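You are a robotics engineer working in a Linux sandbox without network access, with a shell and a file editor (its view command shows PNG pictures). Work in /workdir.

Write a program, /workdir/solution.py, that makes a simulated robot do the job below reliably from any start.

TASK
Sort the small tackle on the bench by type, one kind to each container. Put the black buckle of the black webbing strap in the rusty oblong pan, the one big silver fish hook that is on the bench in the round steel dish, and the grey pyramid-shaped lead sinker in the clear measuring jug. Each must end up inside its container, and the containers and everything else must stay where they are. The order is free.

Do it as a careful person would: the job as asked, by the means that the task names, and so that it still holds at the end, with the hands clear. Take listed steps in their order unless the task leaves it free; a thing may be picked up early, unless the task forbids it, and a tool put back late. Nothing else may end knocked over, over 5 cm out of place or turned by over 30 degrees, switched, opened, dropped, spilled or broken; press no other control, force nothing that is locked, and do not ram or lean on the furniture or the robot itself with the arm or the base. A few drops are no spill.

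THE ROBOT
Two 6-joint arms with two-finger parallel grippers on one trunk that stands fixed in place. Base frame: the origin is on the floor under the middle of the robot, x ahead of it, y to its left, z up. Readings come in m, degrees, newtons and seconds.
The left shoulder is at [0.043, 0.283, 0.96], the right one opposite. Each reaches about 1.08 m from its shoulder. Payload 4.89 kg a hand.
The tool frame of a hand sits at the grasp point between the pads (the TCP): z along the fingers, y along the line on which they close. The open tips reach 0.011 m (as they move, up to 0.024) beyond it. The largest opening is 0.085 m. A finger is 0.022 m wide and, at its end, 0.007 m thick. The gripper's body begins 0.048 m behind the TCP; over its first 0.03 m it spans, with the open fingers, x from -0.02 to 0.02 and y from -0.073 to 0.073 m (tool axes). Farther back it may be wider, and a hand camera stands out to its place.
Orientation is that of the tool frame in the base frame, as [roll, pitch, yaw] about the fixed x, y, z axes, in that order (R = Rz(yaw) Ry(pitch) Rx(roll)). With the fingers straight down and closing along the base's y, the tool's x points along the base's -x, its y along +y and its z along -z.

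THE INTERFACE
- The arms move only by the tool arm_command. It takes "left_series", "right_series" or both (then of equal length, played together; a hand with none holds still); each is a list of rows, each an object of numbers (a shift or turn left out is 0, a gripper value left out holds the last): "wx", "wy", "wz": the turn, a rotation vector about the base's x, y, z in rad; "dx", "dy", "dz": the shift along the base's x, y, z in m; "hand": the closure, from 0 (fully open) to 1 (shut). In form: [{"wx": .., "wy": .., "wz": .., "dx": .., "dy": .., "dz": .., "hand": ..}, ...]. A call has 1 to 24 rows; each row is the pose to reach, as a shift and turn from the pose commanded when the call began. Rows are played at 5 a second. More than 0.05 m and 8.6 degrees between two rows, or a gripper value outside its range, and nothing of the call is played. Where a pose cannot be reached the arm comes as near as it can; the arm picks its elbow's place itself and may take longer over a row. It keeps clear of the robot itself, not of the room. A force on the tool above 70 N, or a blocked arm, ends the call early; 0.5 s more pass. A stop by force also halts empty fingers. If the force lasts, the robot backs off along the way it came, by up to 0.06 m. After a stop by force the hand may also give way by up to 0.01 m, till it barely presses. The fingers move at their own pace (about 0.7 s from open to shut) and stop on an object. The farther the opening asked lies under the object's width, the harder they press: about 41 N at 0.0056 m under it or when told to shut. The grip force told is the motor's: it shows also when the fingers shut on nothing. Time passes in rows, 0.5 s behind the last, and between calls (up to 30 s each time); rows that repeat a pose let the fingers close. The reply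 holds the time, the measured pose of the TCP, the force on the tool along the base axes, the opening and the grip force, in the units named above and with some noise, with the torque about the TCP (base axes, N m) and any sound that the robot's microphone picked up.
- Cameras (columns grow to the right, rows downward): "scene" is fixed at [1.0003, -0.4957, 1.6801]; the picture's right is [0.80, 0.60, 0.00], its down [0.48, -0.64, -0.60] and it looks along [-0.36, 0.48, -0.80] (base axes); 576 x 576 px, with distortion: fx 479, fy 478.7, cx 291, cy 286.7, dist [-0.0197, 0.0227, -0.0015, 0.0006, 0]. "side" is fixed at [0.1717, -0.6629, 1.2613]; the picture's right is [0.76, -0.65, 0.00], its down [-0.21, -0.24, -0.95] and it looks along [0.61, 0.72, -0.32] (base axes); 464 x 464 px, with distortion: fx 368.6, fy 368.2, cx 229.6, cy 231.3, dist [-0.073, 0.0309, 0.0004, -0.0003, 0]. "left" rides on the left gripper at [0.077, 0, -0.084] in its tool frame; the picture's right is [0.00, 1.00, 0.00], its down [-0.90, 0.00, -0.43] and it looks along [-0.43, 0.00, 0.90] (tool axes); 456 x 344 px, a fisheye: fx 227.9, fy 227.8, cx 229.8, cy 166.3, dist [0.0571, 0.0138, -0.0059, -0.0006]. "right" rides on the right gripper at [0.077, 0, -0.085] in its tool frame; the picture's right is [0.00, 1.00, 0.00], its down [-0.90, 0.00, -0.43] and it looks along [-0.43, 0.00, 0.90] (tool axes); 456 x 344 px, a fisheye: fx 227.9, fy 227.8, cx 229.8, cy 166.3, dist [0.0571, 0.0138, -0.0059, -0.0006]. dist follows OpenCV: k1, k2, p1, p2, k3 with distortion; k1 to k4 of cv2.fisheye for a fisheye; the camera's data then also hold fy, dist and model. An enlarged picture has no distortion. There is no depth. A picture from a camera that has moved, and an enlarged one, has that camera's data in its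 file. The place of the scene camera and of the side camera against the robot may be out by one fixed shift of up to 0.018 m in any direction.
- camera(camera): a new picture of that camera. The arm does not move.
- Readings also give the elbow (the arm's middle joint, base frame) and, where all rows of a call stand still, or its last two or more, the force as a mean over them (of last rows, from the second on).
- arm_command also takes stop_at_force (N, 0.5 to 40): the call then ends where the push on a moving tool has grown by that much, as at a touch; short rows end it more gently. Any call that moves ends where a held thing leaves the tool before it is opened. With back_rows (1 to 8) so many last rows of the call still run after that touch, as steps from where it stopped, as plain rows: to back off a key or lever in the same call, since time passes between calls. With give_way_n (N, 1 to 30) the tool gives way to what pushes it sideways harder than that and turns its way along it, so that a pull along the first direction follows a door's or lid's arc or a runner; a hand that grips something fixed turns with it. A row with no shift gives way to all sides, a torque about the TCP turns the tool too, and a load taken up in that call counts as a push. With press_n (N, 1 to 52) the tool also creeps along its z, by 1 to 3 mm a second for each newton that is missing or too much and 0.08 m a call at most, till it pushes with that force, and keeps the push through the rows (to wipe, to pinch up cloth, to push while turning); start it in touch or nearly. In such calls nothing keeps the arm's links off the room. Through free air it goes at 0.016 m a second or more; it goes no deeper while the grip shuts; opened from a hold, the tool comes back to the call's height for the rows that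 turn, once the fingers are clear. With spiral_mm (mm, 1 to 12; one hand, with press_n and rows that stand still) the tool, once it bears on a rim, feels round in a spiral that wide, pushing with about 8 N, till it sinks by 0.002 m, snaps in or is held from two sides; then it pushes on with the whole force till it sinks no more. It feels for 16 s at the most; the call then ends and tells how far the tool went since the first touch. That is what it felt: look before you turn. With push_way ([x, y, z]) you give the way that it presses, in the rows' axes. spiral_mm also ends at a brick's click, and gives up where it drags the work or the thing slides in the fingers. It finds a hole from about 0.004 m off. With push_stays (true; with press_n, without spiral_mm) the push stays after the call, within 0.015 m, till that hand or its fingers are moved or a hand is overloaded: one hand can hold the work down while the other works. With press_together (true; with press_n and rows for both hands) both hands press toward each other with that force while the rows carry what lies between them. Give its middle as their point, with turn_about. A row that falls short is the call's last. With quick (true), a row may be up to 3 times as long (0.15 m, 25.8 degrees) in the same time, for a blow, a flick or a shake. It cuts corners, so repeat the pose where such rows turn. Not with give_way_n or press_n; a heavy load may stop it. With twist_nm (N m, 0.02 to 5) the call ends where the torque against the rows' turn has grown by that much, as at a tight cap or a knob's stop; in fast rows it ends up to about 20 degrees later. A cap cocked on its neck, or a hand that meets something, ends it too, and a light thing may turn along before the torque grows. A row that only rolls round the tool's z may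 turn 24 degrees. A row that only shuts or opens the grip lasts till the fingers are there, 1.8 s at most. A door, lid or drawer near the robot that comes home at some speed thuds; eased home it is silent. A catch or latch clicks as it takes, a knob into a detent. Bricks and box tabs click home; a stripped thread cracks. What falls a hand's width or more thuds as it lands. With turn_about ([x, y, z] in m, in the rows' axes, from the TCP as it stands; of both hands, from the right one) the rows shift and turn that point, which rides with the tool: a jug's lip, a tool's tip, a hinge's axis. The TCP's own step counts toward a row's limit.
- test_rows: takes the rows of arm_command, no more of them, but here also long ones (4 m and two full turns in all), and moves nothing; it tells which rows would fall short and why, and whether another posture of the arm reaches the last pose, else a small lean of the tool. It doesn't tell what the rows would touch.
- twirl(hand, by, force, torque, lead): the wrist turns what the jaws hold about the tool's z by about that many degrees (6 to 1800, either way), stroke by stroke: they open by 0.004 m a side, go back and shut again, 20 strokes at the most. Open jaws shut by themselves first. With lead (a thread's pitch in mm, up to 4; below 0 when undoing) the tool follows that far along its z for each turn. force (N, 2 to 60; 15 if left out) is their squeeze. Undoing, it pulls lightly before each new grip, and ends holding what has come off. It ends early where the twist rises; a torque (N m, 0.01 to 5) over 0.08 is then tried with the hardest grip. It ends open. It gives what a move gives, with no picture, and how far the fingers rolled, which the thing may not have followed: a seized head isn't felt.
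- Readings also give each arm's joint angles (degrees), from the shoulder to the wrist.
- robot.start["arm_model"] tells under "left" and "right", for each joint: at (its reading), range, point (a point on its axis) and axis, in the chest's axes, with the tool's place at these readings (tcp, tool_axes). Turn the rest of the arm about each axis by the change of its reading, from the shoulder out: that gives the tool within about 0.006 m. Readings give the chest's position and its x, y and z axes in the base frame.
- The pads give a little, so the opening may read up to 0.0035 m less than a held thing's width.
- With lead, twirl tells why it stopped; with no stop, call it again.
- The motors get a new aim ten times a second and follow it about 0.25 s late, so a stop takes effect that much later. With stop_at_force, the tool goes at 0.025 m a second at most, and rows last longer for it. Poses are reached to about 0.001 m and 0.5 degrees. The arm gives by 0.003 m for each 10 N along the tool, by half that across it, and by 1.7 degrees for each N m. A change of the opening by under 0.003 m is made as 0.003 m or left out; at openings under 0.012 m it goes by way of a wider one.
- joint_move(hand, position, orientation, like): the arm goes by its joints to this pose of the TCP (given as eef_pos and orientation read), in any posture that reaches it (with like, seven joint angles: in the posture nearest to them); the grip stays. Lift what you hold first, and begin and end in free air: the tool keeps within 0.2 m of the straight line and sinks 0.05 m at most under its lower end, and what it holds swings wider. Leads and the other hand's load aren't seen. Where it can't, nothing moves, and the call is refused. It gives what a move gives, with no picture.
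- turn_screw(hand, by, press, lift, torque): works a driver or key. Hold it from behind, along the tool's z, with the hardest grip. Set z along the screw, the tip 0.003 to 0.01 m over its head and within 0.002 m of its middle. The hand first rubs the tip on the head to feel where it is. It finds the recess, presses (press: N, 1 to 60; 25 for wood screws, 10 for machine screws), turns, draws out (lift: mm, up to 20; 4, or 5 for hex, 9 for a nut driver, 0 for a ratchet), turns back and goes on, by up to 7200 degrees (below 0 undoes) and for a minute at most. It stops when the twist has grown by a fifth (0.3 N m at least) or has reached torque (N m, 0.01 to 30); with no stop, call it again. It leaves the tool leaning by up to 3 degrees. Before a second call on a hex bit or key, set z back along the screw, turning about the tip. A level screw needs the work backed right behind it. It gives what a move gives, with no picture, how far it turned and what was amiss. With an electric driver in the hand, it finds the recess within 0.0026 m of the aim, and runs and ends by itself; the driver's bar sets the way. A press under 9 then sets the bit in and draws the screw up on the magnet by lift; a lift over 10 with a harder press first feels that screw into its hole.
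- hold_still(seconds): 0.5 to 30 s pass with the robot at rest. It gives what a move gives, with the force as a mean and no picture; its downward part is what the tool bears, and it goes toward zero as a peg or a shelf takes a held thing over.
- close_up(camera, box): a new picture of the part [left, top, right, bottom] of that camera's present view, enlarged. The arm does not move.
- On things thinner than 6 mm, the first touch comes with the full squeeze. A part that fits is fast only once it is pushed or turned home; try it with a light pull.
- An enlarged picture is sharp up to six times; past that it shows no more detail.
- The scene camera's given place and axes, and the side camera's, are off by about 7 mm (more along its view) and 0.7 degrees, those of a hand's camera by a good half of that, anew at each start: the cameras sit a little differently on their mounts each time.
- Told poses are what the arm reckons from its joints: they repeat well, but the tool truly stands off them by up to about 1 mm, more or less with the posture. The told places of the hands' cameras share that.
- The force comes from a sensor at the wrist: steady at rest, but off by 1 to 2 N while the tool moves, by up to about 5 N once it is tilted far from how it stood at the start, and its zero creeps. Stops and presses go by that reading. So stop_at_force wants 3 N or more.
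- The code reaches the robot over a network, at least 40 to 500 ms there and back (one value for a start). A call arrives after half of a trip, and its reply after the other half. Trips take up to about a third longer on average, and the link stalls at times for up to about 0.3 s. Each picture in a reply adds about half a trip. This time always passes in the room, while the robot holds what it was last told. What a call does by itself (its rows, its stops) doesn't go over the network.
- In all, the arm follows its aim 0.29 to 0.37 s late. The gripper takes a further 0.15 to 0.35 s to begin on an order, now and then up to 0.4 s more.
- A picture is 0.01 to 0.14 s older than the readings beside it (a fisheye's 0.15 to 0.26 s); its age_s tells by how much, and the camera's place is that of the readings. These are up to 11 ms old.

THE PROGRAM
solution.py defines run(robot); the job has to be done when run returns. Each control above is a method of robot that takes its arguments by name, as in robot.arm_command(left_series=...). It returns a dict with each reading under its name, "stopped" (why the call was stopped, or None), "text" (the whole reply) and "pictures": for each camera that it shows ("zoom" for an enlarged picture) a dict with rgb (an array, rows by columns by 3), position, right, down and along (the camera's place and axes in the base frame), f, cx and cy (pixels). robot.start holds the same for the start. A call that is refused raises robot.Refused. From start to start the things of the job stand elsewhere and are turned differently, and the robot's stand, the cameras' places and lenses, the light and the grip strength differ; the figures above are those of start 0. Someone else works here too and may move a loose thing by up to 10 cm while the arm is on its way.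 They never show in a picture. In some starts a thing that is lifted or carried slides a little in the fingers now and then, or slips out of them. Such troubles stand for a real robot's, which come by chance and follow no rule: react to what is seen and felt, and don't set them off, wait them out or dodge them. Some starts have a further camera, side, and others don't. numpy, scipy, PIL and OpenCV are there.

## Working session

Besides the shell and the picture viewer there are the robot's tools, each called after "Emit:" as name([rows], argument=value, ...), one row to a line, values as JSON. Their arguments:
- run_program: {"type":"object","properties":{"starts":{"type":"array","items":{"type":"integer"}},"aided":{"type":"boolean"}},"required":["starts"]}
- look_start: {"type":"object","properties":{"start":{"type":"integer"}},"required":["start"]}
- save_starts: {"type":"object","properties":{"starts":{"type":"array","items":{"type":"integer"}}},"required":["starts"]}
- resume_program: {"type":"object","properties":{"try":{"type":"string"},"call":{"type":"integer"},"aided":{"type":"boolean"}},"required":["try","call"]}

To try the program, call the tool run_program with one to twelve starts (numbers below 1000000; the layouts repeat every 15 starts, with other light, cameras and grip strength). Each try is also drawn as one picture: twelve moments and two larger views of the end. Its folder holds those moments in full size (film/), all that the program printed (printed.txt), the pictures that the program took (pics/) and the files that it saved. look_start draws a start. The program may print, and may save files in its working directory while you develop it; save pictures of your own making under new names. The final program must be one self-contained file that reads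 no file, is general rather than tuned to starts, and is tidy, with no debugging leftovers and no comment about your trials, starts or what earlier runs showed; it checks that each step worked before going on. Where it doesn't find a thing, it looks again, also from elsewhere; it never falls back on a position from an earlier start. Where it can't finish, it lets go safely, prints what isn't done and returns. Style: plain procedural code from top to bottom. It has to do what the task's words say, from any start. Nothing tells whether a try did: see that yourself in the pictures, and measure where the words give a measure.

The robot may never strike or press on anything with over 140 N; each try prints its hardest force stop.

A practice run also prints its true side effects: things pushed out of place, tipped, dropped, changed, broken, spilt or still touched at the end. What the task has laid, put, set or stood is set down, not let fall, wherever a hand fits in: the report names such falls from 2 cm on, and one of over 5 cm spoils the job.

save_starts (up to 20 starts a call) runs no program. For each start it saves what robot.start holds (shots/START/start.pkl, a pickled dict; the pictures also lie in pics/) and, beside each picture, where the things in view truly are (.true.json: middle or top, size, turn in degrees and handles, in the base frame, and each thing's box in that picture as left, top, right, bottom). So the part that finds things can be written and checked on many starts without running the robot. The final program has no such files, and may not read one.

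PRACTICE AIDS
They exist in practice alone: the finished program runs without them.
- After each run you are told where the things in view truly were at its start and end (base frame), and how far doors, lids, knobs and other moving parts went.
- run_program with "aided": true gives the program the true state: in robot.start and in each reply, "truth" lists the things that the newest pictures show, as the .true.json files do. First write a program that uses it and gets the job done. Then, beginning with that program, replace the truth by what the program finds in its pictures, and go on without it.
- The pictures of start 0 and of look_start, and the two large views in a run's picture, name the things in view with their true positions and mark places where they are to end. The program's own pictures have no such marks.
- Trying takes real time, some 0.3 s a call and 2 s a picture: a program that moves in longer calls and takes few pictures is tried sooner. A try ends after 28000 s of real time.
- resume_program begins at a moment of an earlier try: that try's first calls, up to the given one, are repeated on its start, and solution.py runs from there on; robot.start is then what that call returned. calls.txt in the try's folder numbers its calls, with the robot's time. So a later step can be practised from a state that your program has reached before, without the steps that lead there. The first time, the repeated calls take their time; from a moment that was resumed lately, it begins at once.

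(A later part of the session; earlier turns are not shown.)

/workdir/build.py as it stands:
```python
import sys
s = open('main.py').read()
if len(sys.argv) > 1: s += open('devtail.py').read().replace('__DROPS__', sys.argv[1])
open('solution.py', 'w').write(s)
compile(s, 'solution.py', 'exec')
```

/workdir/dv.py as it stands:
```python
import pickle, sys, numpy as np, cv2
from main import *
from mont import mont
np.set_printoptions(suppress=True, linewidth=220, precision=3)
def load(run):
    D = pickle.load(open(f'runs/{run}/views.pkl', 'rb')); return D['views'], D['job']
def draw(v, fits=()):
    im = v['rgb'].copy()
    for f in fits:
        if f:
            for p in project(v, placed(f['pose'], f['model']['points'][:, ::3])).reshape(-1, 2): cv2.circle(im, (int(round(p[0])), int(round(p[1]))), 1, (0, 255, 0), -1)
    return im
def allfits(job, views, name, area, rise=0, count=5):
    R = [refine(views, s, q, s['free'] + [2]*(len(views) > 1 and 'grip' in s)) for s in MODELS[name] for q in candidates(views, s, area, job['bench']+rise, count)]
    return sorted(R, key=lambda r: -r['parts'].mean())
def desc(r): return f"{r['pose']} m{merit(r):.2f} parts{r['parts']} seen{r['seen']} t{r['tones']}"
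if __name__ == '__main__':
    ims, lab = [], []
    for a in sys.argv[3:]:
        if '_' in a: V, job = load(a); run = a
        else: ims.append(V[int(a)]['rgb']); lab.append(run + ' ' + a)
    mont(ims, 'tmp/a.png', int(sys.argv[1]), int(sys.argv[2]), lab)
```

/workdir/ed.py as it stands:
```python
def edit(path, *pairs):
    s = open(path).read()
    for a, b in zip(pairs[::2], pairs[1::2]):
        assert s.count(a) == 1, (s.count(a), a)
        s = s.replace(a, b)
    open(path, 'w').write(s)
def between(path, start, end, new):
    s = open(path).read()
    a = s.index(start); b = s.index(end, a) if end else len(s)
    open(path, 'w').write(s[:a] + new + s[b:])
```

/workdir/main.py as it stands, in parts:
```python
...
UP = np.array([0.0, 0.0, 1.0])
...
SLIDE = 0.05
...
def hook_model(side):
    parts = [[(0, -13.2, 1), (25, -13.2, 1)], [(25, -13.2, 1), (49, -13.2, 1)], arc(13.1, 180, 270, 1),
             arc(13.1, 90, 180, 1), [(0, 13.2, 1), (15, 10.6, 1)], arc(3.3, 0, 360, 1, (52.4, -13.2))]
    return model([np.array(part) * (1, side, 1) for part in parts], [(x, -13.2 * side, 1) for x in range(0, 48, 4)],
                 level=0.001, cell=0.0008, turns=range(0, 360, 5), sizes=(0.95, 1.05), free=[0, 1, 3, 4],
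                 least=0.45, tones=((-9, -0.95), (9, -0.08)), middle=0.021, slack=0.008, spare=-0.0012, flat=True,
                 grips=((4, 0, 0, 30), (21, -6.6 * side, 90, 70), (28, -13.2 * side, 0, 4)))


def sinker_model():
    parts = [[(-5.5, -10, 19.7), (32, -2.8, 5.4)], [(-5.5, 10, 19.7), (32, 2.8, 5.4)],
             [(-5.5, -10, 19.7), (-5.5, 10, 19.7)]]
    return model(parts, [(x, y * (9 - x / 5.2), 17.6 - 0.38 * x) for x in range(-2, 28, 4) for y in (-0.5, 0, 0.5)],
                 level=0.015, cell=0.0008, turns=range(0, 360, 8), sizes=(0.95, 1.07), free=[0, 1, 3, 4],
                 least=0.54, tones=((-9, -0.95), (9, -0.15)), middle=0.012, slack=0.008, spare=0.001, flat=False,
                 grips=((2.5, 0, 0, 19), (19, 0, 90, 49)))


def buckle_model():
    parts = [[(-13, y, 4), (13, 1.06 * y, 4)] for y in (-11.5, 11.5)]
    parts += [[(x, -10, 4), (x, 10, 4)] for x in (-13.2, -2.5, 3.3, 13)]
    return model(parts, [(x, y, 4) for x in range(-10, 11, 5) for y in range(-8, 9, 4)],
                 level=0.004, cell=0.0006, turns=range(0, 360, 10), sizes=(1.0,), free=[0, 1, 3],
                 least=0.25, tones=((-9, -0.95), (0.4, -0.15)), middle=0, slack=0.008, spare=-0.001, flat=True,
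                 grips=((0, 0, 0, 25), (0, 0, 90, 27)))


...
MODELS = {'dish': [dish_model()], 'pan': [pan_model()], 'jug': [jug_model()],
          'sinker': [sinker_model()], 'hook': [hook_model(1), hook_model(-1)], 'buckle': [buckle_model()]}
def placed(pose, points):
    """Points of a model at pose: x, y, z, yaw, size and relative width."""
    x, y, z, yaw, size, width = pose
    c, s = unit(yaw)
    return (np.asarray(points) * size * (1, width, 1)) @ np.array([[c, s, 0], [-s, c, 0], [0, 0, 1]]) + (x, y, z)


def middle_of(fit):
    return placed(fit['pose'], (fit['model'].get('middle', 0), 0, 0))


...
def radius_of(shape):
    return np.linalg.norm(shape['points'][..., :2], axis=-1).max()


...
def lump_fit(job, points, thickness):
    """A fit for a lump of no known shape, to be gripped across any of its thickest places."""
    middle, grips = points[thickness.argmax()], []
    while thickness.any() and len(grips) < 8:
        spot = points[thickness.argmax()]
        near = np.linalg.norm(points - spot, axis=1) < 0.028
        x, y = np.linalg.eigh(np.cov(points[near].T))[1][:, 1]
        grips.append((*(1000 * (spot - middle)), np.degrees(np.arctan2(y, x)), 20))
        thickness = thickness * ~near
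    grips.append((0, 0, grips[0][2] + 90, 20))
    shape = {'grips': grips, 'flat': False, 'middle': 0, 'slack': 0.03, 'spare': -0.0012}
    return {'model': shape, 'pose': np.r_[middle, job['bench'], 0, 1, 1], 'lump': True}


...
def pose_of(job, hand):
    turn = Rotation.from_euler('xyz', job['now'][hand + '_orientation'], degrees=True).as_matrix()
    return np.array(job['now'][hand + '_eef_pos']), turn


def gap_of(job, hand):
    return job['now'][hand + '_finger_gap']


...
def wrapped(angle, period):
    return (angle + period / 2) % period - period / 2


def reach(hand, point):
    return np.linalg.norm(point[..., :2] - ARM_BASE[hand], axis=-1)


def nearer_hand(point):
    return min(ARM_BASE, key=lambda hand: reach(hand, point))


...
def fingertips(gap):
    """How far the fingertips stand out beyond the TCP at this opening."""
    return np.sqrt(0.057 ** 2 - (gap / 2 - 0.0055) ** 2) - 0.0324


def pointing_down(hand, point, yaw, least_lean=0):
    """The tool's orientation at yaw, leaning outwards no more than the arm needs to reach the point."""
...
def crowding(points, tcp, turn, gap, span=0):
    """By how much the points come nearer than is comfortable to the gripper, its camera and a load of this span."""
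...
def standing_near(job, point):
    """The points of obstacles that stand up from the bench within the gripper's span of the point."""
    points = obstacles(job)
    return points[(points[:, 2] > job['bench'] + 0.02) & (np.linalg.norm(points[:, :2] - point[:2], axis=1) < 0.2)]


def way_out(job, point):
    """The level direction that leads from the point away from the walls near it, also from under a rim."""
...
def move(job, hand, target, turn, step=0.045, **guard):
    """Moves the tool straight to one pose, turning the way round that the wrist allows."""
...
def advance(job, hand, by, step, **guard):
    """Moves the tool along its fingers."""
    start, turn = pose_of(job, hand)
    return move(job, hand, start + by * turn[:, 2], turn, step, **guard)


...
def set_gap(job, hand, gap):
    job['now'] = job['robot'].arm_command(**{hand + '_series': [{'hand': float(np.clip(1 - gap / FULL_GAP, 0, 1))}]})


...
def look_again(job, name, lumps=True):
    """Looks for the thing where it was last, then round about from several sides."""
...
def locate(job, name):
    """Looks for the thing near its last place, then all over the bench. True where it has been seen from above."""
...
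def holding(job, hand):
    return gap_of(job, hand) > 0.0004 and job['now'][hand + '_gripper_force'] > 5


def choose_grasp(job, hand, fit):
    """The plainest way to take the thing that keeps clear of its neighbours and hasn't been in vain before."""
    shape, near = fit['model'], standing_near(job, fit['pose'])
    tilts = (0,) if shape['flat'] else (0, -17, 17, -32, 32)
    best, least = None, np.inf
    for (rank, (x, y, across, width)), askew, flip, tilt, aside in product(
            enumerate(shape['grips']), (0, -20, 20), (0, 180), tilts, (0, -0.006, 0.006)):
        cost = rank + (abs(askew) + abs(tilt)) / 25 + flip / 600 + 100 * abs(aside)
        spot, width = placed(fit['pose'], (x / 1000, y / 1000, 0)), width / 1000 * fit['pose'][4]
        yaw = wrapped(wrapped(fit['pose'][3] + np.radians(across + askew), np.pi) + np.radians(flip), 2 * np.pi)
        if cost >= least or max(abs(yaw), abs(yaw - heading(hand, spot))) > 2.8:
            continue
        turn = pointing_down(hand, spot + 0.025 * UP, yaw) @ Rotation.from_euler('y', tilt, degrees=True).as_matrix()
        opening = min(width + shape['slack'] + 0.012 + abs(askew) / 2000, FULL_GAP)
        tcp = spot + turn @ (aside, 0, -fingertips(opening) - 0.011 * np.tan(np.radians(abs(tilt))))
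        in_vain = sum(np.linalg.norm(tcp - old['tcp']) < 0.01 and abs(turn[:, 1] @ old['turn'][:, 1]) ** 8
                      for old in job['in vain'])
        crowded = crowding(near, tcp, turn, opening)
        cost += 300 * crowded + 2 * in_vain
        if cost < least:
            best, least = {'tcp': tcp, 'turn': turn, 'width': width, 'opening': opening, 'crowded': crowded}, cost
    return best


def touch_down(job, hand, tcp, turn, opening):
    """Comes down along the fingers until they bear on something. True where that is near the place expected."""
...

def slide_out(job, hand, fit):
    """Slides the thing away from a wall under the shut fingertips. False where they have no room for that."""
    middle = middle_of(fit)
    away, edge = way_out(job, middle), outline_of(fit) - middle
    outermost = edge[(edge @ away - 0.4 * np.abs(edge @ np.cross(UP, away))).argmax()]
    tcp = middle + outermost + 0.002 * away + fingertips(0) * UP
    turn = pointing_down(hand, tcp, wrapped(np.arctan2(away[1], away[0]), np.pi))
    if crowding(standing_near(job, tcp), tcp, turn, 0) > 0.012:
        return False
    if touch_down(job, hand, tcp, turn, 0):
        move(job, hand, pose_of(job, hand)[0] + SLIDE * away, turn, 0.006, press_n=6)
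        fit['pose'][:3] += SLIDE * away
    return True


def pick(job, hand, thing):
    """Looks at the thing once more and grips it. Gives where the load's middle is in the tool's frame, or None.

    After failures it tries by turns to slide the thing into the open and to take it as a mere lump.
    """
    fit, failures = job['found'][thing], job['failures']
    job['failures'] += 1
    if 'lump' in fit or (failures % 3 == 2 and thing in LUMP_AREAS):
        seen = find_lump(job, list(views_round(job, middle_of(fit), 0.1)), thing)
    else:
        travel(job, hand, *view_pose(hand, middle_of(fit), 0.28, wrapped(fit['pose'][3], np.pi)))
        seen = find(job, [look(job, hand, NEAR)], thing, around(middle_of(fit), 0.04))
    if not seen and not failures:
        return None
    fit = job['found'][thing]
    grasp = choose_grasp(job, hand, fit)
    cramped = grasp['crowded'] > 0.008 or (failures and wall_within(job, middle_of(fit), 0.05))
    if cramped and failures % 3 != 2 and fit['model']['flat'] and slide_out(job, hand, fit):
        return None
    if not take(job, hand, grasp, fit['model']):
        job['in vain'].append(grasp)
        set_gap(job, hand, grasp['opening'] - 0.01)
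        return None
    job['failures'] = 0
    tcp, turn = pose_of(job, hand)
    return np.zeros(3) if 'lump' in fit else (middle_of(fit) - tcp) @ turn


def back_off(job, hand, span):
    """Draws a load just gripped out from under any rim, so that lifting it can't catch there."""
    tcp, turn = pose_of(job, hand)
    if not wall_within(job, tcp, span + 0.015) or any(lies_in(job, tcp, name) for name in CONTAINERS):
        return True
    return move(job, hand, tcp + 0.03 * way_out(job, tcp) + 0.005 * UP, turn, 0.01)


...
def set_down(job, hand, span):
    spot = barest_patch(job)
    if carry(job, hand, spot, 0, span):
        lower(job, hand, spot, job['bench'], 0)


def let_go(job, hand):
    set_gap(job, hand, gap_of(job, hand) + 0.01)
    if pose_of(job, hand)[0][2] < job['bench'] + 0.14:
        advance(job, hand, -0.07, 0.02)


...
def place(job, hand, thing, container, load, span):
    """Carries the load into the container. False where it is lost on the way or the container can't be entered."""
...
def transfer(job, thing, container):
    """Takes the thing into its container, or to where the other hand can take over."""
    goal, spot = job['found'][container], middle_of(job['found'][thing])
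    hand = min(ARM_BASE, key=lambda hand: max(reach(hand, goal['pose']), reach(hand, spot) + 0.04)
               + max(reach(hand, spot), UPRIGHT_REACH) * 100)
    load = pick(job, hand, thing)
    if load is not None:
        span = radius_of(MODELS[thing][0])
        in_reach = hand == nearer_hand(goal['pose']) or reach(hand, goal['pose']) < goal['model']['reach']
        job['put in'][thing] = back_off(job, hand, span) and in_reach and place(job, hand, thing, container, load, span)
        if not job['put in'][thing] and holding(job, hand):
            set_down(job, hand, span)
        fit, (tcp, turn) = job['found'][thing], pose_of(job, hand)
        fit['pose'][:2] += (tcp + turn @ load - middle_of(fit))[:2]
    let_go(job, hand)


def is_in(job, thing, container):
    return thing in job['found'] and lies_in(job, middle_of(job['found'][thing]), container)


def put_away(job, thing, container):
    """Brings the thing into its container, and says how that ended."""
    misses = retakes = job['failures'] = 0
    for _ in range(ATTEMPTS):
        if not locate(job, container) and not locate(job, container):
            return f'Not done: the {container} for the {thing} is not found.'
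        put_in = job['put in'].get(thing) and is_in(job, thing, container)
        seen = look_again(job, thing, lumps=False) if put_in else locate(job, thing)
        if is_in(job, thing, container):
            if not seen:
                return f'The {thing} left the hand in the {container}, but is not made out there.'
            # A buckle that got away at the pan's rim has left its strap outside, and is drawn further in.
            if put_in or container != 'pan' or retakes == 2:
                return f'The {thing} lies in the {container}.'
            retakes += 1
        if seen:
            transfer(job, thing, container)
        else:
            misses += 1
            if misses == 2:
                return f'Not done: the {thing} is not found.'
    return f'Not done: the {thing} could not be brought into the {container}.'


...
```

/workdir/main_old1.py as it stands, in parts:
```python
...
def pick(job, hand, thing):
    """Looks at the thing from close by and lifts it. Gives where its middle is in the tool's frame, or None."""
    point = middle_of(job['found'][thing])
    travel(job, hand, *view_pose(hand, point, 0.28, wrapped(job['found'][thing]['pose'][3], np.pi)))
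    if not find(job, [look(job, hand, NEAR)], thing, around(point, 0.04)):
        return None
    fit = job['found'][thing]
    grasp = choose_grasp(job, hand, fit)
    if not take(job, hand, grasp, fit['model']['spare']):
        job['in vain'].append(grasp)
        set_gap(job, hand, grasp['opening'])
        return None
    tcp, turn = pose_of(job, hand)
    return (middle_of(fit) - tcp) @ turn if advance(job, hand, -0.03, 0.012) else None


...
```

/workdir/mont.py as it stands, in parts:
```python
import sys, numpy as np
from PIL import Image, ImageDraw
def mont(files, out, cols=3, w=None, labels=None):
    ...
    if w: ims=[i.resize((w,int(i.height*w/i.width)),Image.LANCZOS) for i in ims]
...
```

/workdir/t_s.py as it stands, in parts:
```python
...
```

View /workdir/tmp/a.png

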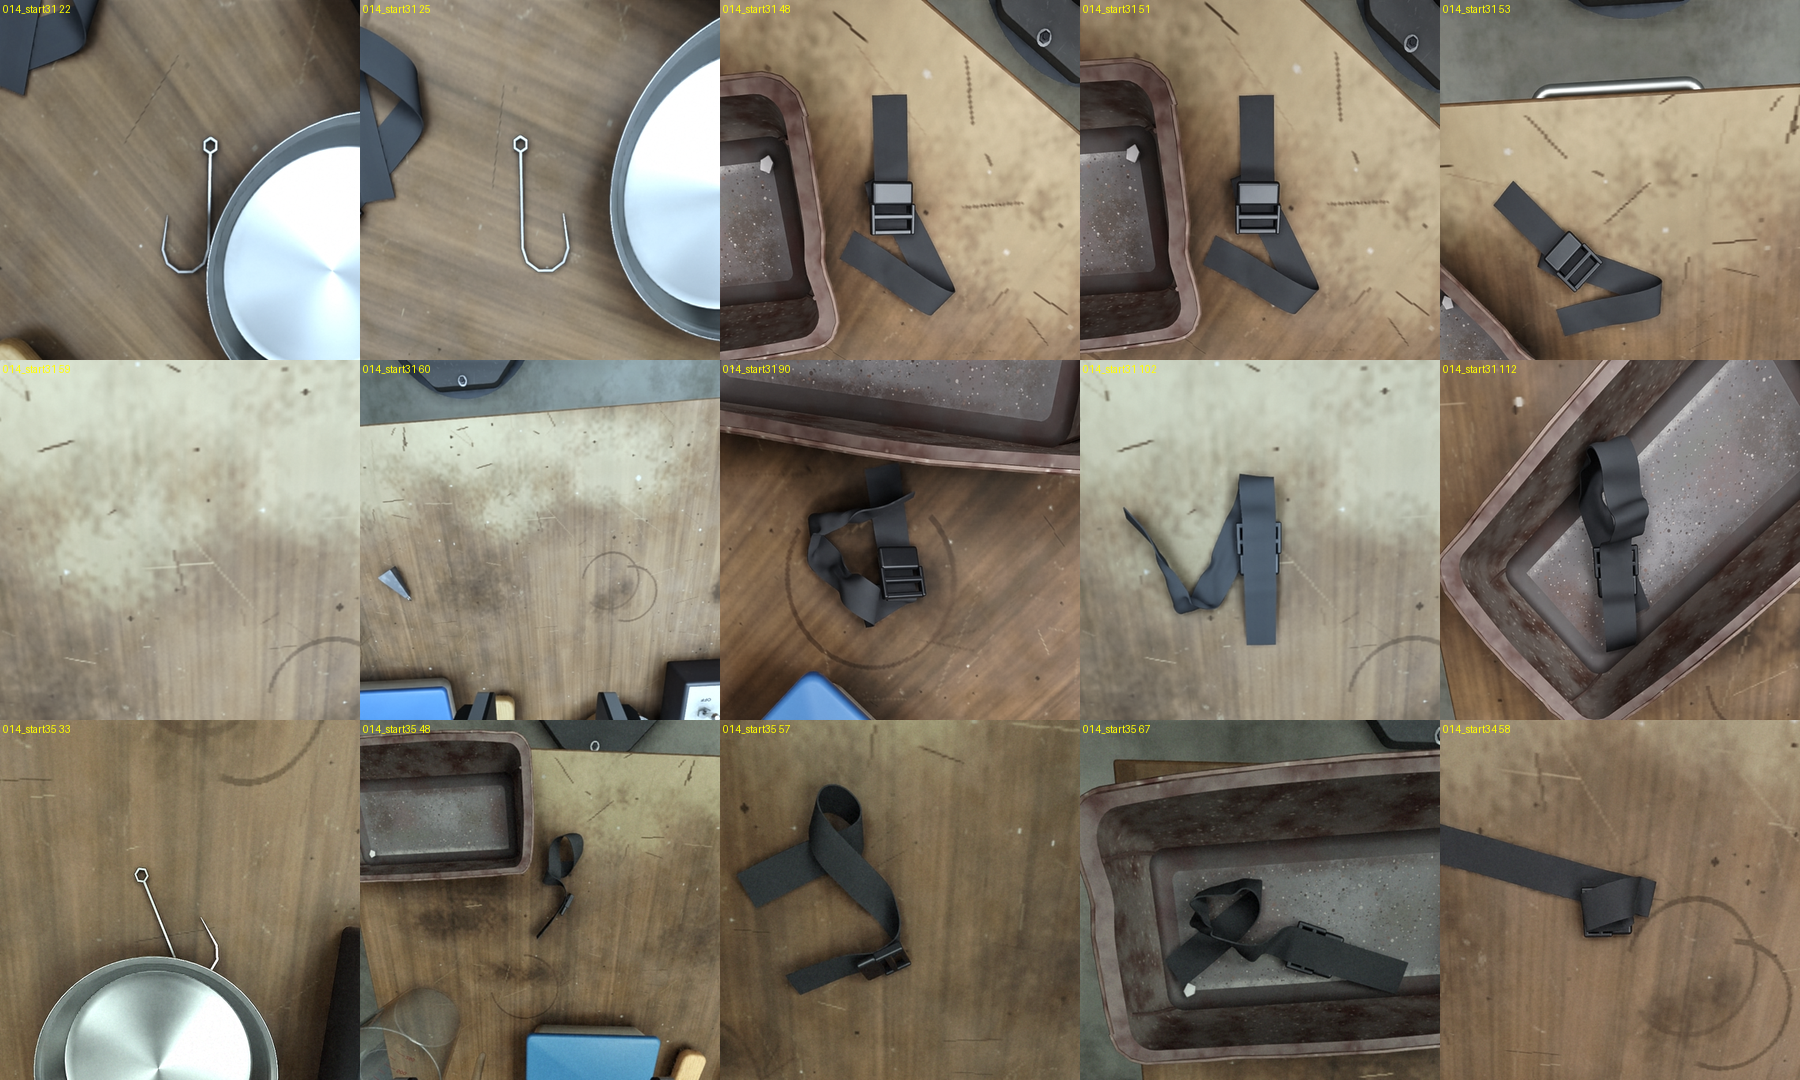

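```bash
cd /workdir && python dv.py 3 500 014_start31 58 79 111; sed -n '/LUMP buckle \[54/,/picture 59/p' runs/014_start31/log.txt | tail -n +7 | sed -E 's/(right|left) t=[0-9.]* //; s/stop=stopped in row/STOP/; s/stop=None//' | cut -c1-140; grep -n 'LUMP buckle \[79' runs/014_start31/log.txt
```

```text
   move p=[ 0.588  -0.0018  0.019 ] o=[-179.9, 0.0, -96.3] F=[-0.5, -0.3, 0.7] gap=0.062 gf=0.1 STOP 12 (right hand): the force on the tool 
   move p=[ 0.588  -0.0019  0.0232] o=[-179.9, 0.0, -96.3] F=[-0.1, -0.3, -0.1] gap=0.062 gf=0.0  off=0.5 
   grip p=[ 0.5884 -0.0026  0.0246] o=[180.0, 0.4, -96.3] F=[0.6, 0.0, 3.3] gap=0.0019 gf=61.6 
PICK ['right', 'buckle'] ok
PLACE ['right', 'buckle', 'pan'] False
   way [0.055 0.07  0.07  0.07  0.07  0.07  0.07  0.07  0.07  0.07  0.07  0.07 ]
   move p=[0.579  0.2401 0.0689] o=[179.8, -0.3, -180.0] F=[-0.4, -0.3, 0.0] gap=0.0019 gf=61.6  off=1.5 
   move p=[0.5798 0.2403 0.0255] o=[179.8, -0.3, -179.9] F=[0.2, 0.1, 1.0] gap=0.0019 gf=61.2 STOP 16 (right hand): the force on the tool ch
LOWER ['right'] True
SET_DOWN ['right'] None
   grip p=[0.5798 0.2403 0.0255] o=[-179.7, -0.2, -179.9] F=[0.2, 0.0, -0.2] gap=0.0121 gf=0.0 
   move p=[0.5801 0.2407 0.0954] o=[-179.8, -0.1, -179.9] F=[-0.5, 0.5, -0.1] gap=0.0121 gf=0.1  off=0.1 
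   move p=[0.5802 0.2404 0.2196] o=[180.0, 0.0, -179.9] F=[-0.7, -0.2, -0.8] gap=0.0121 gf=0.2  off=0.5 
   move p=[ 0.7376 -0.157   0.3349] o=[180.0, 0.0, -179.9] F=[0.1, 0.2, -0.2] gap=0.0121 gf=0.1  off=0.6 
  picture 58
FIND pan [58] [ 0.53 -0.3   0.81 -0.02] [ 0.6675 -0.1565  0.      2.2993  0.9779  1.0145] m0.62 [0.7  0.6  0.69 0.69] [-0.65 -0.19]
   move p=[ 0.3604 -0.4188  0.4002] o=[179.7, 0.1, 179.6] F=[0.2, 0.3, -0.3] gap=0.0121 gf=0.2  off=1.3 
   move p=[0.6498 0.2401 0.2046] o=[-180.0, 0.0, -179.8] F=[-0.4, -0.6, -0.8] gap=0.0431 gf=0.1  off=0.4 
  picture 59
454:LUMP buckle [79, 80, 81, 82] [0.65  0.038] [[0.0, 0.0, -145.0], [0.0, 0.0, -55.0]]
```

View /workdir/tmp/a.png

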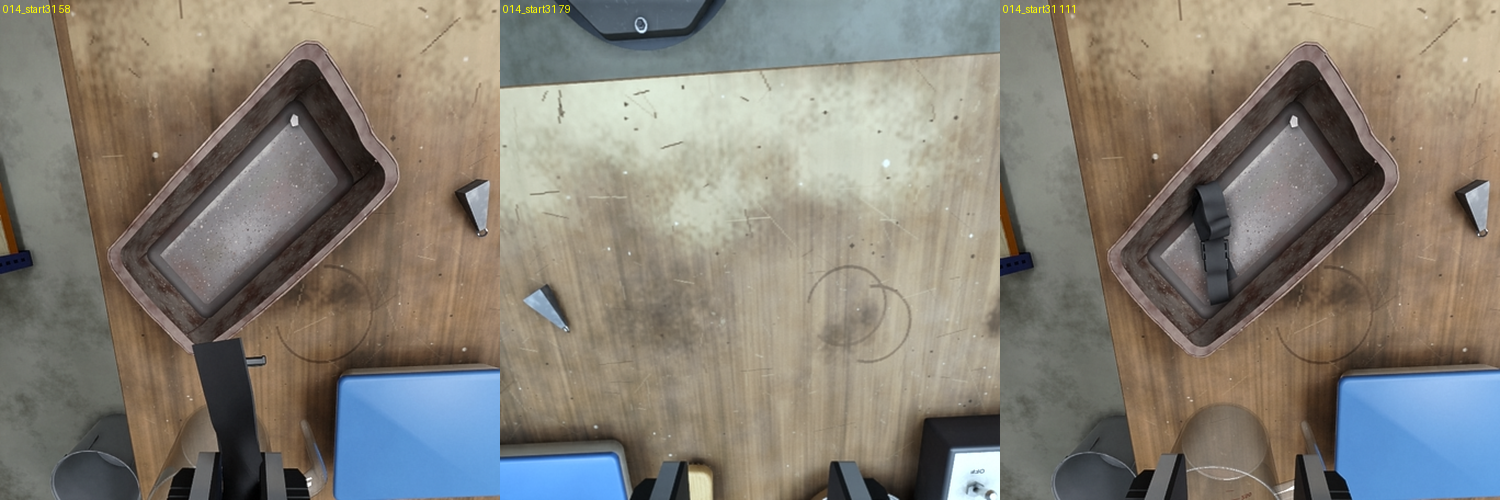

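```bash
cd /workdir && python - <<'E'
from ed import *
P = 'main.py'
between(P, 'def slide_out', 'def pick', '''def slide_out(job, hand, fit):
    """Slides a flat thing away from a wall under the shut fingertips. False where they have no room for that."""
    away = way_out(job, middle_of(fit))
    for outward, (x, y) in product((0, 0.007), fit['model']['flats']):
        tcp = placed(fit['pose'], (x / 1000, y / 1000, fit['model']['level'])) + outward * away + fingertips(0) * UP
        turn = pointing_down(hand, tcp, wrapped(np.arctan2(away[1], away[0]), np.pi))
        if crowding(standing_near(job, tcp), tcp, turn, 0) < 0.009:
            if touch_down(job, hand, tcp, turn, 0):
                move(job, hand, pose_of(job, hand)[0] + SLIDE * away, turn, 0.006, press_n=6)
                fit['pose'][:3] += SLIDE * away
            return True
    return False


''')
edit(P, "spare=-0.0012, flat=True,\n", "spare=-0.0012,\n                 flats=((-10, 0), (-7, 9), (-7, -9), (50, -13.2 * side)),\n",
"spare=0.001, flat=False,", "spare=0.001, flats=(),",
"spare=-0.001, flat=True,\n", "spare=-0.001,\n                 flats=((0, 0), (8, 0), (-8, 0), (0, 6), (0, -6)),\n",
"'flat': False,", "'flats': (),", "shape['flat']", "shape['flats']", "fit['model']['flat'] and slide_out", "slide_out",
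"grasp['opening'] - 0.01)", "grasp['opening'])",
'''def let_go(job, hand):
    set_gap(job, hand, gap_of(job, hand) + 0.01)
    if pose_of(job, hand)[0][2] < job['bench'] + 0.14:
        advance(job, hand, -0.07, 0.02)
''', '''def withdraw(job, hand):
    if pose_of(job, hand)[0][2] < job['bench'] + 0.14:
        advance(job, hand, -0.07, 0.02)


def let_go(job, hand):
    set_gap(job, hand, max(gap_of(job, hand) + 0.01, 0.032))
    withdraw(job, hand)
''')
between(P, "    load = pick(job, hand, thing)\n", "def is_in", '''    load = pick(job, hand, thing)
    if load is None:
        withdraw(job, hand)
        return
    span = radius_of(MODELS[thing][0])
    in_reach = hand == nearer_hand(goal['pose']) or reach(hand, goal['pose']) < goal['model']['reach']
    job['put in'][thing] = back_off(job, hand, span) and in_reach and place(job, hand, thing, container, load, span)
    if not job['put in'][thing] and holding(job, hand):
        set_down(job, hand, span)
    fit, (tcp, turn) = job['found'][thing], pose_of(job, hand)
    fit['pose'][:2] += (tcp + turn @ load - middle_of(fit))[:2]
    let_go(job, hand)


''')
edit(P, '''        seen = look_again(job, thing, lumps=False) if put_in else locate(job, thing)
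''', '''        if put_in:
            seen = look_again(job, thing, lumps=container == 'pan' and 'lump' in job['found'][thing])
        else:
            seen = locate(job, thing)
''')
E
python build.py "{'sinker':[(8,30)]*3,'hook':[(5,20)]*2,'buckle':[(3,18)]*2}"
```

```text
(no output)
```

Emit:
run_program(starts=[25,26,27,30], aided=true)

```text
start 25: the program ran to its end; ended at 2320 s after 1172 calls; force stops 0; side effects: none; picture: runs/015_start25/film.png
truly, at the start (base frame, m): strap buckle middle [0.532, 0.065, 0.799], turned 155.0 degrees; rusty loaf pan middle [0.578, -0.258, 0.823], turned -62.0 degrees; big fishing hook middle [0.6, 0.351, 0.796], turned -103.0 degrees; steel parts dish middle [0.781, 0.248, 0.815], turned 164.0 degrees; small lead pyramid sinker middle [0.541, 0.321, 0.803], turned 172.0 degrees; measuring jug middle [0.808, -0.317, 0.866], turned -20.0 degrees; black webbing strap middle [0.499, 0.07, 0.797], its own corners [[0.577, 0.034, 0.795], [0.585, 0.05, 0.795], [0.521, 0.075, 0.796], [0.513, 0.091, 0.796]], 87% lying open; drive head switch middle [0.819, 0.352, 0.884], turned to -0.0 degrees (shut 0.0, open 48.0)
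truly, at the end (base frame, m): strap buckle middle [0.604, 0.18, 0.796], turned 0.0 degrees; rusty loaf pan middle [0.578, -0.258, 0.823], turned -62.0 degrees; big fishing hook middle [0.78, 0.249, 0.81], turned -120.0 degrees; steel parts dish middle [0.781, 0.248, 0.815], turned 164.0 degrees; small lead pyramid sinker middle [0.816, -0.32, 0.805], turned 55.0 degrees; measuring jug middle [0.823, -0.34, 0.866], turned -14.0 degrees
truly, parts that move: drive head switch turns from 0 (shut) to 48 (open) degrees: -0 at the start, -0 to -0 on the way, -0 at the end; speed dial turns from 0 (shut) to 240 (open) degrees: 0 at the start, 0 to 0 on the way, 0 at the end; counter zero key slides from 0 (shut) to 2 (open) mm: -0 at the start, -0 to -0 on the way, -0 at the end; take-up switch turns from 0 (shut) to 48 (open) degrees: -0 at the start, -0 to -0 on the way, -0 at the end; tool drawer slides from 0 (shut) to 320 (open) mm: 0 at the start, 0 to 0 on the way, 0 at the end; power switch turns from 0 (shut) to 48 (open) degrees: -0 at the start, -0 to -0 on the way, -0 at the end; kitchen scale tare button slides from 0 (shut) to 2 (open) mm: -0 at the start, -0 to -0 on the way, -0 at the end; degreaser bottle trigger turns from 0 (shut) to 20 (open) degrees: -0 at the start, -0 to -0 on the way, -0 at the end
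The sinker lies in the jug.
The hook lies in the dish.
Not done: the buckle could not be brought into the pan.
DROP-s*2 miss*2 lump DROP-s no-s DROP-h*2 DROP-b slide miss DROP-b no-b*5 lump*2 no-b*5 lump*2 miss no-b*5 lump*2 miss no-b*5 lump*2 miss no-b*5 lump*2 miss no-b*5 lump*2 miss no-b*5 lump*2 miss no-b*5 lump*2 miss no-b*5 lump*2 miss no-b*5 lump*2 miss no-b*5 lump*2 miss no-b*5 lump*2 miss no-b*5 lump*2 miss no-b*5 lump*2 miss no-b*5 lump*2 miss no-b*5 lump*2 miss no-b*5 lump*2 miss no-b*5 lump*2 miss no-b*5 lump*2 miss no-b*5 lump*2 miss no-b*5 lump*2 miss no-b*5 lump*2 miss no-b*5 lump*2 miss n cpu 187

start 26: the program ran to its end; ended at 2500 s after 1314 calls; force stops 0; side effects: none; picture: runs/015_start26/film.png
truly, at the start (base frame, m): strap buckle middle [0.609, 0.126, 0.795], turned 166.0 degrees; rusty loaf pan middle [0.589, -0.157, 0.819], turned -84.0 degrees; big fishing hook middle [0.645, 0.262, 0.792], turned 162.0 degrees; steel parts dish middle [0.934, 0.179, 0.81], turned -6.0 degrees; small lead pyramid sinker middle [0.525, 0.08, 0.8], turned -62.0 degrees; measuring jug middle [0.774, -0.321, 0.863], turned 151.0 degrees
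truly, at the end (base frame, m): strap buckle middle [0.593, -0.196, 0.8], turned -101.0 degrees; rusty loaf pan middle [0.589, -0.157, 0.819], turned -84.0 degrees; big fishing hook middle [0.935, 0.179, 0.805], turned 95.0 degrees; steel parts dish middle [0.934, 0.179, 0.81], turned -6.0 degrees; small lead pyramid sinker middle [0.797, -0.313, 0.818], turned 43.0 degrees; measuring jug middle [0.765, -0.323, 0.863], turned 148.0 degrees
truly, parts that move: drive head switch turns from 0 (shut) to 48 (open) degrees: -0 at the start, -0 to -0 on the way, -0 at the end; speed dial turns from 0 (shut) to 240 (open) degrees: 0 at the start, 0 to 0 on the way, 0 at the end; counter zero key slides from 0 (shut) to 2 (open) mm: -0 at the start, -0 to -0 on the way, -0 at the end; take-up switch turns from 0 (shut) to 48 (open) degrees: -0 at the start, -0 to -0 on the way, -0 at the end; tool drawer slides from 0 (shut) to 320 (open) mm: 0 at the start, 0 to 0 on the way, 0 at the end; power switch turns from 0 (shut) to 48 (open) degrees: -0 at the start, -0 to -0 on the way, -0 at the end; degreaser bottle trigger turns from 0 (shut) to 20 (open) degrees: -0 at the start, -0 to -0 on the way, -0 at the end; tackle drawer slides from 0 (shut) to 320 (open) mm: 0 at the start, 0 to 0 on the way, 0 at the end
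The sinker lies in the jug.
The hook lies in the dish.
Not done: the buckle could not be brought into the pan.
DROP-s no-s*5 lump*2 miss*2 lump miss*3 lump DROP-s miss*2 lump miss*3 lump miss*2 DROP-h*2 DROP-b slide miss DROP-b no-b*5 lump*2 SLIP no-b*5 lump*2 miss no-b*5 lump*2 no-b*5 lump*2 no-b*5 lump*2 miss no-b*5 lump*2 miss no-b*5 lump*2 miss no-b*5 lump*2 miss no-b*5 lump*2 miss no-b*5 lump*2 miss no-b*5 lump*2 miss*3 lump miss*3 lump miss*2 DROP-s no-s*2 no-b*5 lump*2 miss no-b*5 lump*2 miss no-b*5 lump*2 miss no-b*5 lump*2 miss no-b*5 lump*2 miss no-b*5 lump*2 miss no-b*5 lump*2 miss no-b*5 lump cpu 217

start 27: the program ran to its end; ended at 985 s after 445 calls; force stops 0; side effects: none; picture: runs/015_start27/film.png
truly, at the start (base frame, m): strap buckle middle [0.571, 0.096, 0.81], turned -9.0 degrees; rusty loaf pan middle [0.598, -0.123, 0.834], turned 161.0 degrees; big fishing hook middle [0.464, 0.041, 0.807], turned 99.0 degrees; steel parts dish middle [0.702, 0.259, 0.827], turned -162.0 degrees; small lead pyramid sinker middle [0.483, 0.227, 0.815], turned 50.0 degrees; measuring jug middle [0.85, -0.219, 0.877], turned 114.0 degrees; drive head switch middle [0.764, 0.407, 0.895], turned to -0.0 degrees (shut 0.0, open 48.0); speed dial middle [0.768, 0.475, 0.887], turned to 0.0 degrees (shut 0.0, open 240.0); take-up switch middle [0.756, 0.541, 0.895], turned to -0.0 degrees (shut 0.0, open 48.0); counter zero key middle [0.833, 0.406, 0.877], slid to -0.0 (shut 0.0, open 0.002); black webbing strap middle [0.604, 0.1, 0.808], its own corners [[0.519, 0.113, 0.806], [0.517, 0.096, 0.806], [0.586, 0.085, 0.807], [0.6, 0.073, 0.807]], 88% lying open; power switch middle [0.752, 0.601, 0.895], turned to -0.0 degrees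 (shut 0.0, open 48.0)
truly, at the end (base frame, m): strap buckle middle [0.558, -0.105, 0.814], turned 45.0 degrees; rusty loaf pan middle [0.594, -0.122, 0.834], turned 160.0 degrees; big fishing hook middle [0.703, 0.259, 0.822], turned 95.0 degrees; steel parts dish middle [0.702, 0.259, 0.827], turned -162.0 degrees; small lead pyramid sinker middle [0.907, -0.243, 0.817], turned 37.0 degrees; measuring jug middle [0.891, -0.23, 0.877], turned 103.0 degrees
truly, parts that move: drive head switch turns from 0 (shut) to 48 (open) degrees: -0 at the start, -0 to -0 on the way, -0 at the end; speed dial turns from 0 (shut) to 240 (open) degrees: 0 at the start, 0 to 0 on the way, 0 at the end; take-up switch turns from 0 (shut) to 48 (open) degrees: -0 at the start, -0 to -0 on the way, -0 at the end; counter zero key slides from 0 (shut) to 2 (open) mm: -0 at the start, -0 to -0 on the way, -0 at the end; power switch turns from 0 (shut) to 48 (open) degrees: -0 at the start, -0 to -0 on the way, -0 at the end; tool drawer slides from 0 (shut) to 320 (open) mm: 0 at the start, 0 to 0 on the way, 0 at the end; degreaser bottle trigger turns from 0 (shut) to 20 (open) degrees: -0 at the start, -0 to -0 on the way, -0 at the end; kitchen scale tare button slides from 0 (shut) to 2 (open) mm: -0 at the start, -0 to -0 on the way, -0 at the end
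The sinker lies in the jug.
The hook lies in the dish.
The buckle lies in the pan.
DROP-s no-s*5 lump*2 miss no-s*5 lump*2 DROP-s*2 no-s DROP-h slide miss slide miss DROP-h miss slide miss DROP-b slide miss DROP-b slide miss cpu 77

start 30: the program ran to its end; ended at 957 s after 435 calls; force stops 0; side effects: none; picture: runs/015_start30/film.png
truly, at the start (base frame, m): strap buckle middle [0.652, 0.255, 0.801], turned -46.0 degrees; rusty loaf pan middle [0.655, -0.231, 0.826], turned -175.0 degrees; big fishing hook middle [0.713, 0.153, 0.798], turned -143.0 degrees; steel parts dish middle [0.888, 0.227, 0.819], turned 180.0 degrees; small lead pyramid sinker middle [0.569, 0.031, 0.806], turned 6.0 degrees; measuring jug middle [0.889, -0.248, 0.869], turned -11.0 degrees; black webbing strap middle [0.68, 0.238, 0.8], its own corners [[0.621, 0.3, 0.797], [0.608, 0.287, 0.797], [0.657, 0.237, 0.798], [0.661, 0.219, 0.798]], 88% lying open
truly, at the end (base frame, m): strap buckle middle [0.611, -0.225, 0.805], turned 87.0 degrees; rusty loaf pan middle [0.652, -0.222, 0.826], turned -171.0 degrees; big fishing hook middle [0.886, 0.228, 0.813], turned -138.0 degrees; steel parts dish middle [0.888, 0.227, 0.819], turned 180.0 degrees; small lead pyramid sinker middle [0.88, -0.217, 0.824], turned -41.0 degrees; measuring jug middle [0.904, -0.22, 0.869], turned -8.0 degrees
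truly, parts that move: drive head switch turns from 0 (shut) to 48 (open) degrees: -0 at the start, -0 to -0 on the way, -0 at the end; speed dial turns from 0 (shut) to 240 (open) degrees: 0 at the start, 0 to 0 on the way, 0 at the end; counter zero key slides from 0 (shut) to 2 (open) mm: -0 at the start, -0 to -0 on the way, -0 at the end; tool drawer slides from 0 (shut) to 320 (open) mm: 0 at the start, 0 to 0 on the way, 0 at the end; take-up switch turns from 0 (shut) to 48 (open) degrees: -0 at the start, -0 to -0 on the way, -0 at the end; power switch turns from 0 (shut) to 48 (open) degrees: -0 at the start, -0 to -0 on the way, -0 at the end; kitchen scale tare button slides from 0 (shut) to 2 (open) mm: -0 at the start, -0 to -0 on the way, -0 at the end; degreaser bottle trigger turns from 0 (shut) to 20 (open) degrees: -0 at the start, -0 to -0 on the way, -0 at the end
The sinker left the hand in the jug, but is not made out there.
The hook lies in the dish.
The buckle lies in the pan.
DROP-s no-s DROP-s no-s DROP-s miss no-s*5 DROP-h*2 DROP-b slide miss DROP-b no-b*3 miss no-b*2 slide miss lump SLIP no-s*5 cpu 78
```

```bash
cd /workdir && python t_s.py 015; for s in 25 26 27 30; do echo $s; grep 'FIND jug.*m0\|^DROPPED s\|^PICK.*sinker\|^PLACE.*sinker.*True' runs/015_start$s/log.txt | sed -E 's/FIND jug \[([0-9, ]*)\] \[[^]]*\] \[ *([-0-9.]+) +([-0-9.]+).*/\1:\2,\3/; s/\[.*\] //' | awk -F: '{ if ($2=="" ) print; else { split($2,a,","); if ((a[1]-x)^2+(a[2]-y)^2>0.000004) print; x=a[1]; y=a[2] } }' | tr '\n' ';'; echo; done
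```

```text
015_start25 s2@16+(22,20) s19@19+(22,20) s5@22-(38,71) s5@25-(40,71) sL2@31+(21,41) s2@35+(22,20) h29@41+(20,30) h68@44+(10,72) h69@47+(10,72) b25@52+(21,25) b27@55- b25@58+(20,25) bL2@68+(18,25) bL2@78- bL2@88- bL2@98- bL2@108- bL2@118- bL2@128-(18,0) bL2@138-(15,0) bL2@148- bL2@158- bL2@168- bL2@182- bL2@192- bL2@202- bL2@212-(18,0) bL2@222- bL2@232-(20,0) bL2@242-(20,0) bL2@252- bL2@262- bL2@272- bL2@282-(18,0) bL2@292-(18,0) bL2@302- bL2@312-(20,0)
015_start26 s2@16+(23,20) sL2@26-(22,62) s2@29-(74,40) sL2@35-(38,62) s2@38-(76,50) s51@41-(36,82) sL2@47+(23,13) s2@50-(72,40) s51@53-(89,82) sL2@59-(40,62) s2@62-(76,50) s51@65- sL2@71-(82,72) s51@74-(131,72) h31@77+(20,32) h04@80+(23,4) h72@83+(10,78) b25@88+(21,25) b27@91- b27@94+(22,27) bL2@104+(18,6) bL2@114- bL2@124+(19,63) bL2@134+(18,34) bL2@144- bL2@154- bL2@164- bL2@174- bL2@184- bL2@194- bL2@204- s51@207-(90,82) s2@210-(74,40) sL2@216-(40,62) s2@219-(75,50) s51@222-(24,71) sL2@228-(21,0) s53@231-(20,72) s2@234+(23,50) s2@238+(24,20) bL2@254- bL2@264- bL2@274- bL2@284- bL2@294- bL2@304- bL2@314- bL2@324- bL2@334- bL2@344- bL2@354- bL2@364- bL2@374- bL2@384-
015_start27 s21@16+(22,22) sL2@26-(39,72) sL2@36+(21,62) s22@39+(24,22) s56@43+(14,53) s21@47+(22,22) h31@53+(20,32) h74@56- h31@59- h31@62+(20,32) h72@65-(11,63) h72@68- h31@71+(21,32) b25@76+(22,25) b25@79- b25@82+(23,25) b25@85- b25@88+(23,25)
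015_start30 s2@16+(23,20) s2@20+(22,20) s2@24+(24,50) s53@27-(16,44) s53@30+(17,83) s2@34+(23,20) h28@44+(22,28) h28@47+(22,28) h29@50+(20,30) b25@55+(22,25) b25@58- b25@61+(24,25) b27@70- bL2@76+(19,36) b25@79+(22,25) b25@82+(23,23)
25
3, 4, 5, 6, 10, 11, 12, 13:0.7943,-0.3118;PICK ok;DROPPED sinker 19 24;PICK ok;DROPPED sinker 29 23;20:0.8101,-0.3376;PICK None;PICK None;PICK ok;DROPPED sinker 16 14;PICK ok;PLACE True;37:0.809,-0.3358;
26
3, 4, 5, 6, 10, 11, 12, 13:0.7865,-0.3289;PICK ok;DROPPED sinker 22 24;PICK None;PICK None;PICK None;PICK None;PICK None;PICK ok;DROPPED sinker 9 20;PICK None;PICK None;PICK None;PICK None;PICK None;PICK None;72:0.7842,-0.3267;PICK None;PICK None;208:0.7868,-0.3264;PICK None;PICK None;PICK None;PICK None;PICK None;PICK None;PICK ok;DROPPED sinker 13 14;235:0.7746,-0.3324;PICK ok;PLACE True;240:0.7777,-0.3316;
27
3, 4, 5, 6, 10, 11, 12, 13:0.855,-0.2344;PICK ok;DROPPED sinker 24 24;17:0.8718,-0.2407;PICK None;PICK ok;DROPPED sinker 24 13;37:0.8933,-0.2436;PICK ok;DROPPED sinker 27 13;40:0.8919,-0.242;PICK ok;45:0.8937,-0.2436;PICK ok;48:0.8918,-0.2423;PLACE True;49:0.8935,-0.2461;
30
3, 4, 5, 6, 10, 11, 12, 13:0.8737,-0.2463;PICK ok;DROPPED sinker 22 22;PICK ok;DROPPED sinker 23 15;21:0.8784,-0.2516;PICK ok;DROPPED sinker 18 13;25:0.8803,-0.2502;PICK None;28:0.8843,-0.2373;PICK ok;31:0.8865,-0.2229;PICK ok;PLACE True;36:0.8891,-0.2182;
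```

```bash
cd /workdir && cat > seg.sh <<'E'
#!/bin/bash
r=$1; shift
for k in "$@"; do sed -n "/\(FIND\|LUMP\) [a-z]* \[\([0-9, ]* \)\?$k\] .*\(m0\|\]\]\)/,/PICK/p" runs/$r/log.txt | sed -E 's/(right|left) t=[0-9.]* //; s/stop=stopped in row ([0-9]+).*/STOP/; s/stop=None//; s/ +/ /g' | cut -c1-170; done
E
chmod +x seg.sh; ./seg.sh 015_start25 78 128 ; ./seg.sh 015_start26 114 29 38; python dv.py 5 380 015_start25 22 31 70 120 015_start26 26 29 50 53 106 136 015_start27 26 015_start30 24 27 30 70
```

```text
LUMP buckle [75, 76, 77, 78] [0.438 0.022] [[0.0, 0.0, 174.0], [-28.0, 6.0, 155.0], [-48.0, 26.0, 127.0], [20.0, 20.0, 136.0], [0.0, 0.0, 264.0]]
GRASP [0.438 0.022 0.813] [180. 0. 174.] 0.02
 grip p=[ 0.6893 -0.087 0.3354] o=[-179.9, -0.2, 134.3] F=[0.3, 0.1, 0.4] gap=0.0623 gf=0.2 
 move p=[0.4376 0.0219 0.1898] o=[180.0, 0.2, 174.4] F=[-0.3, 0.0, 0.4] gap=0.0623 gf=0.0 off=0.5 
 move p=[0.4382 0.022 0.1486] o=[180.0, 0.2, 174.4] F=[0.5, 0.3, 0.6] gap=0.0623 gf=0.0 off=0.2 
 move p=[0.4382 0.0224 0.0346] o=[179.8, -0.3, 174.4] F=[0.5, 0.9, 1.0] gap=0.0623 gf=0.0 off=0.4 {'stop_at_force': 4}
 move p=[0.4379 0.0222 0.0031] o=[179.8, -0.3, 174.4] F=[1.2, -0.1, 0.4] gap=0.0623 gf=0.1 off=0.6 {'stop_at_force': 4}
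 grip p=[0.4379 0.0222 0.0032] o=[179.8, -0.3, 174.4] F=[1.4, 0.0, 0.4] gap=0.0623 gf=0.1 
PICK ['right', 'buckle'] None
LUMP buckle [125, 126, 127, 128] [0.432 0.024] [[0.0, 0.0, 171.0], [-28.0, 6.0, 139.0], [20.0, -20.0, 45.0], [22.0, 18.0, 136.0], [0.0, 0.0, 261.0]]
GRASP [0.452 0.004 0.813] [-180. 0. -135.] 0.02
 grip p=[ 0.5069 -0.123 0.3343] o=[-180.0, 0.0, 134.3] F=[0.5, -0.2, 0.3] gap=0.0623 gf=0.1 
 move p=[0.4527 0.0042 0.1908] o=[-179.8, -0.2, -134.6] F=[0.3, 0.6, 0.6] gap=0.0623 gf=0.1 off=1.1 
 move p=[0.452 0.0037 0.1482] o=[179.9, 0.3, -134.6] F=[0.4, 0.6, 0.6] gap=0.0623 gf=0.1 off=0.5 
 move p=[0.4523 0.004 0.0347] o=[180.0, -0.3, -134.6] F=[0.2, 0.8, 1.3] gap=0.0623 gf=0.2 off=0.3 {'stop_at_force': 4}
 move p=[0.452 0.0041 0.0177] o=[-179.9, -0.2, -134.7] F=[0.2, -0.1, 2.3] gap=0.0623 gf=0.3 STOP
 move p=[0.452 0.004 0.0227] o=[180.0, -0.2, -134.6] F=[0.6, 0.5, 0.1] gap=0.0623 gf=0.1 off=0.4 
 grip p=[0.4523 0.0042 0.0233] o=[180.0, -0.2, -134.7] F=[0.9, 0.3, 3.0] gap=0.0 gf=58.2 
 grip p=[0.4518 0.0045 0.0223] o=[-180.0, -0.1, -134.6] F=[0.8, 0.4, 0.5] gap=0.0623 gf=0.1 
PICK ['right', 'buckle'] None
LUMP buckle [111, 112, 113, 114] [0.57 0.002] [[0.0, 0.0, -178.0], [38.0, -2.0, -170.0], [-32.0, -8.0, -168.0], [-4.0, -28.0, 156.0], [0.0, 0.0, -88.0]]
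GRASP [0.618 0.006 0.81 ] [ 180. -32. -150.] 0.02
 grip p=[ 0.645 -0.1451 0.3352] o=[-179.8, 0.0, 134.1] F=[-0.6, -0.3, 0.0] gap=0.0716 gf=0.0 
 move p=[0.7112 0.0598 0.1902] o=[179.6, -0.2, -150.1] F=[-0.4, -0.4, 0.1] gap=0.0716 gf=0.1 off=0.6 
 move p=[0.6835 0.0431 0.139 ] o=[179.9, -26.4, -149.7] F=[0.5, 0.5, -0.5] gap=0.0716 gf=0.0 off=11.3 
 grip p=[0.682 0.0431 0.139 ] o=[-180.0, -26.6, -149.7] F=[0.2, 0.8, -0.1] gap=0.0716 gf=0.2 
PICK ['right', 'buckle'] None
FIND sinker [29] [ 0.93 -0.25 1.01 -0.17] [ 0.9581 -0.2025 0. 5.7268 1.0411 1. ] m0.56 [0.83 0.79 0.51] [ 0.13 -0.56]
GRASP [ 0.963 -0.207 0.814] [-176. -6. -32.] 0.02
SLIDE False
 grip p=[ 0.9732 -0.2515 0.2028] o=[170.2, 12.8, 147.1] F=[-0.5, -0.2, 0.2] gap=0.0397 gf=0.0 
 move p=[ 0.9422 -0.2092 0.1901] o=[-174.0, -7.9, -32.2] F=[-0.1, -0.4, 0.0] gap=0.0397 gf=0.1 off=0.1 
 move p=[ 0.9464 -0.2084 0.1519] o=[-175.9, -5.7, -32.0] F=[-0.1, -0.5, -0.1] gap=0.0397 gf=0.0 off=0.6 
 move p=[ 0.9569 -0.2076 0.0741] o=[-175.8, -6.2, -32.0] F=[-0.2, 0.5, 0.9] gap=0.0397 gf=0.1 STOP
 grip p=[ 0.9573 -0.2078 0.0746] o=[-175.6, -5.7, -32.1] F=[0.0, -0.4, 0.4] gap=0.0397 gf=0.1 
PICK ['right', 'sinker'] None
FIND sinker [38] [ 0.93 -0.25 1.01 -0.17] [ 0.958 -0.2025 0. 5.7268 1.0415 1. ] m0.57 [0.82 0.8 0.52] [ 0.13 -0.56]
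GRASP [ 0.954 -0.199 0.812] [-174. -4. -52.] 0.02
SLIDE False
 grip p=[ 0.9733 -0.2515 0.2027] o=[170.1, 13.0, 147.4] F=[-0.6, 0.1, 0.3] gap=0.0496 gf=0.1 
 move p=[ 0.9332 -0.2009 0.1901] o=[-172.6, -4.9, -51.8] F=[-0.3, -0.3, 0.5] gap=0.0496 gf=0.1 off=0.4 
 move p=[ 0.9383 -0.2014 0.1499] o=[-173.8, -3.8, -52.4] F=[-0.1, -0.3, 0.0] gap=0.0496 gf=0.1 off=0.6 
 move p=[ 0.9476 -0.1992 0.0759] o=[-174.2, -4.1, -52.5] F=[-1.4, 0.4, 1.3] gap=0.0496 gf=0.0 STOP
 grip p=[ 0.9474 -0.1994 0.0761] o=[-174.3, -4.0, -52.4] F=[-0.9, 0.2, 0.9] gap=0.0496 gf=0.1 
PICK ['right', 'sinker'] None
```

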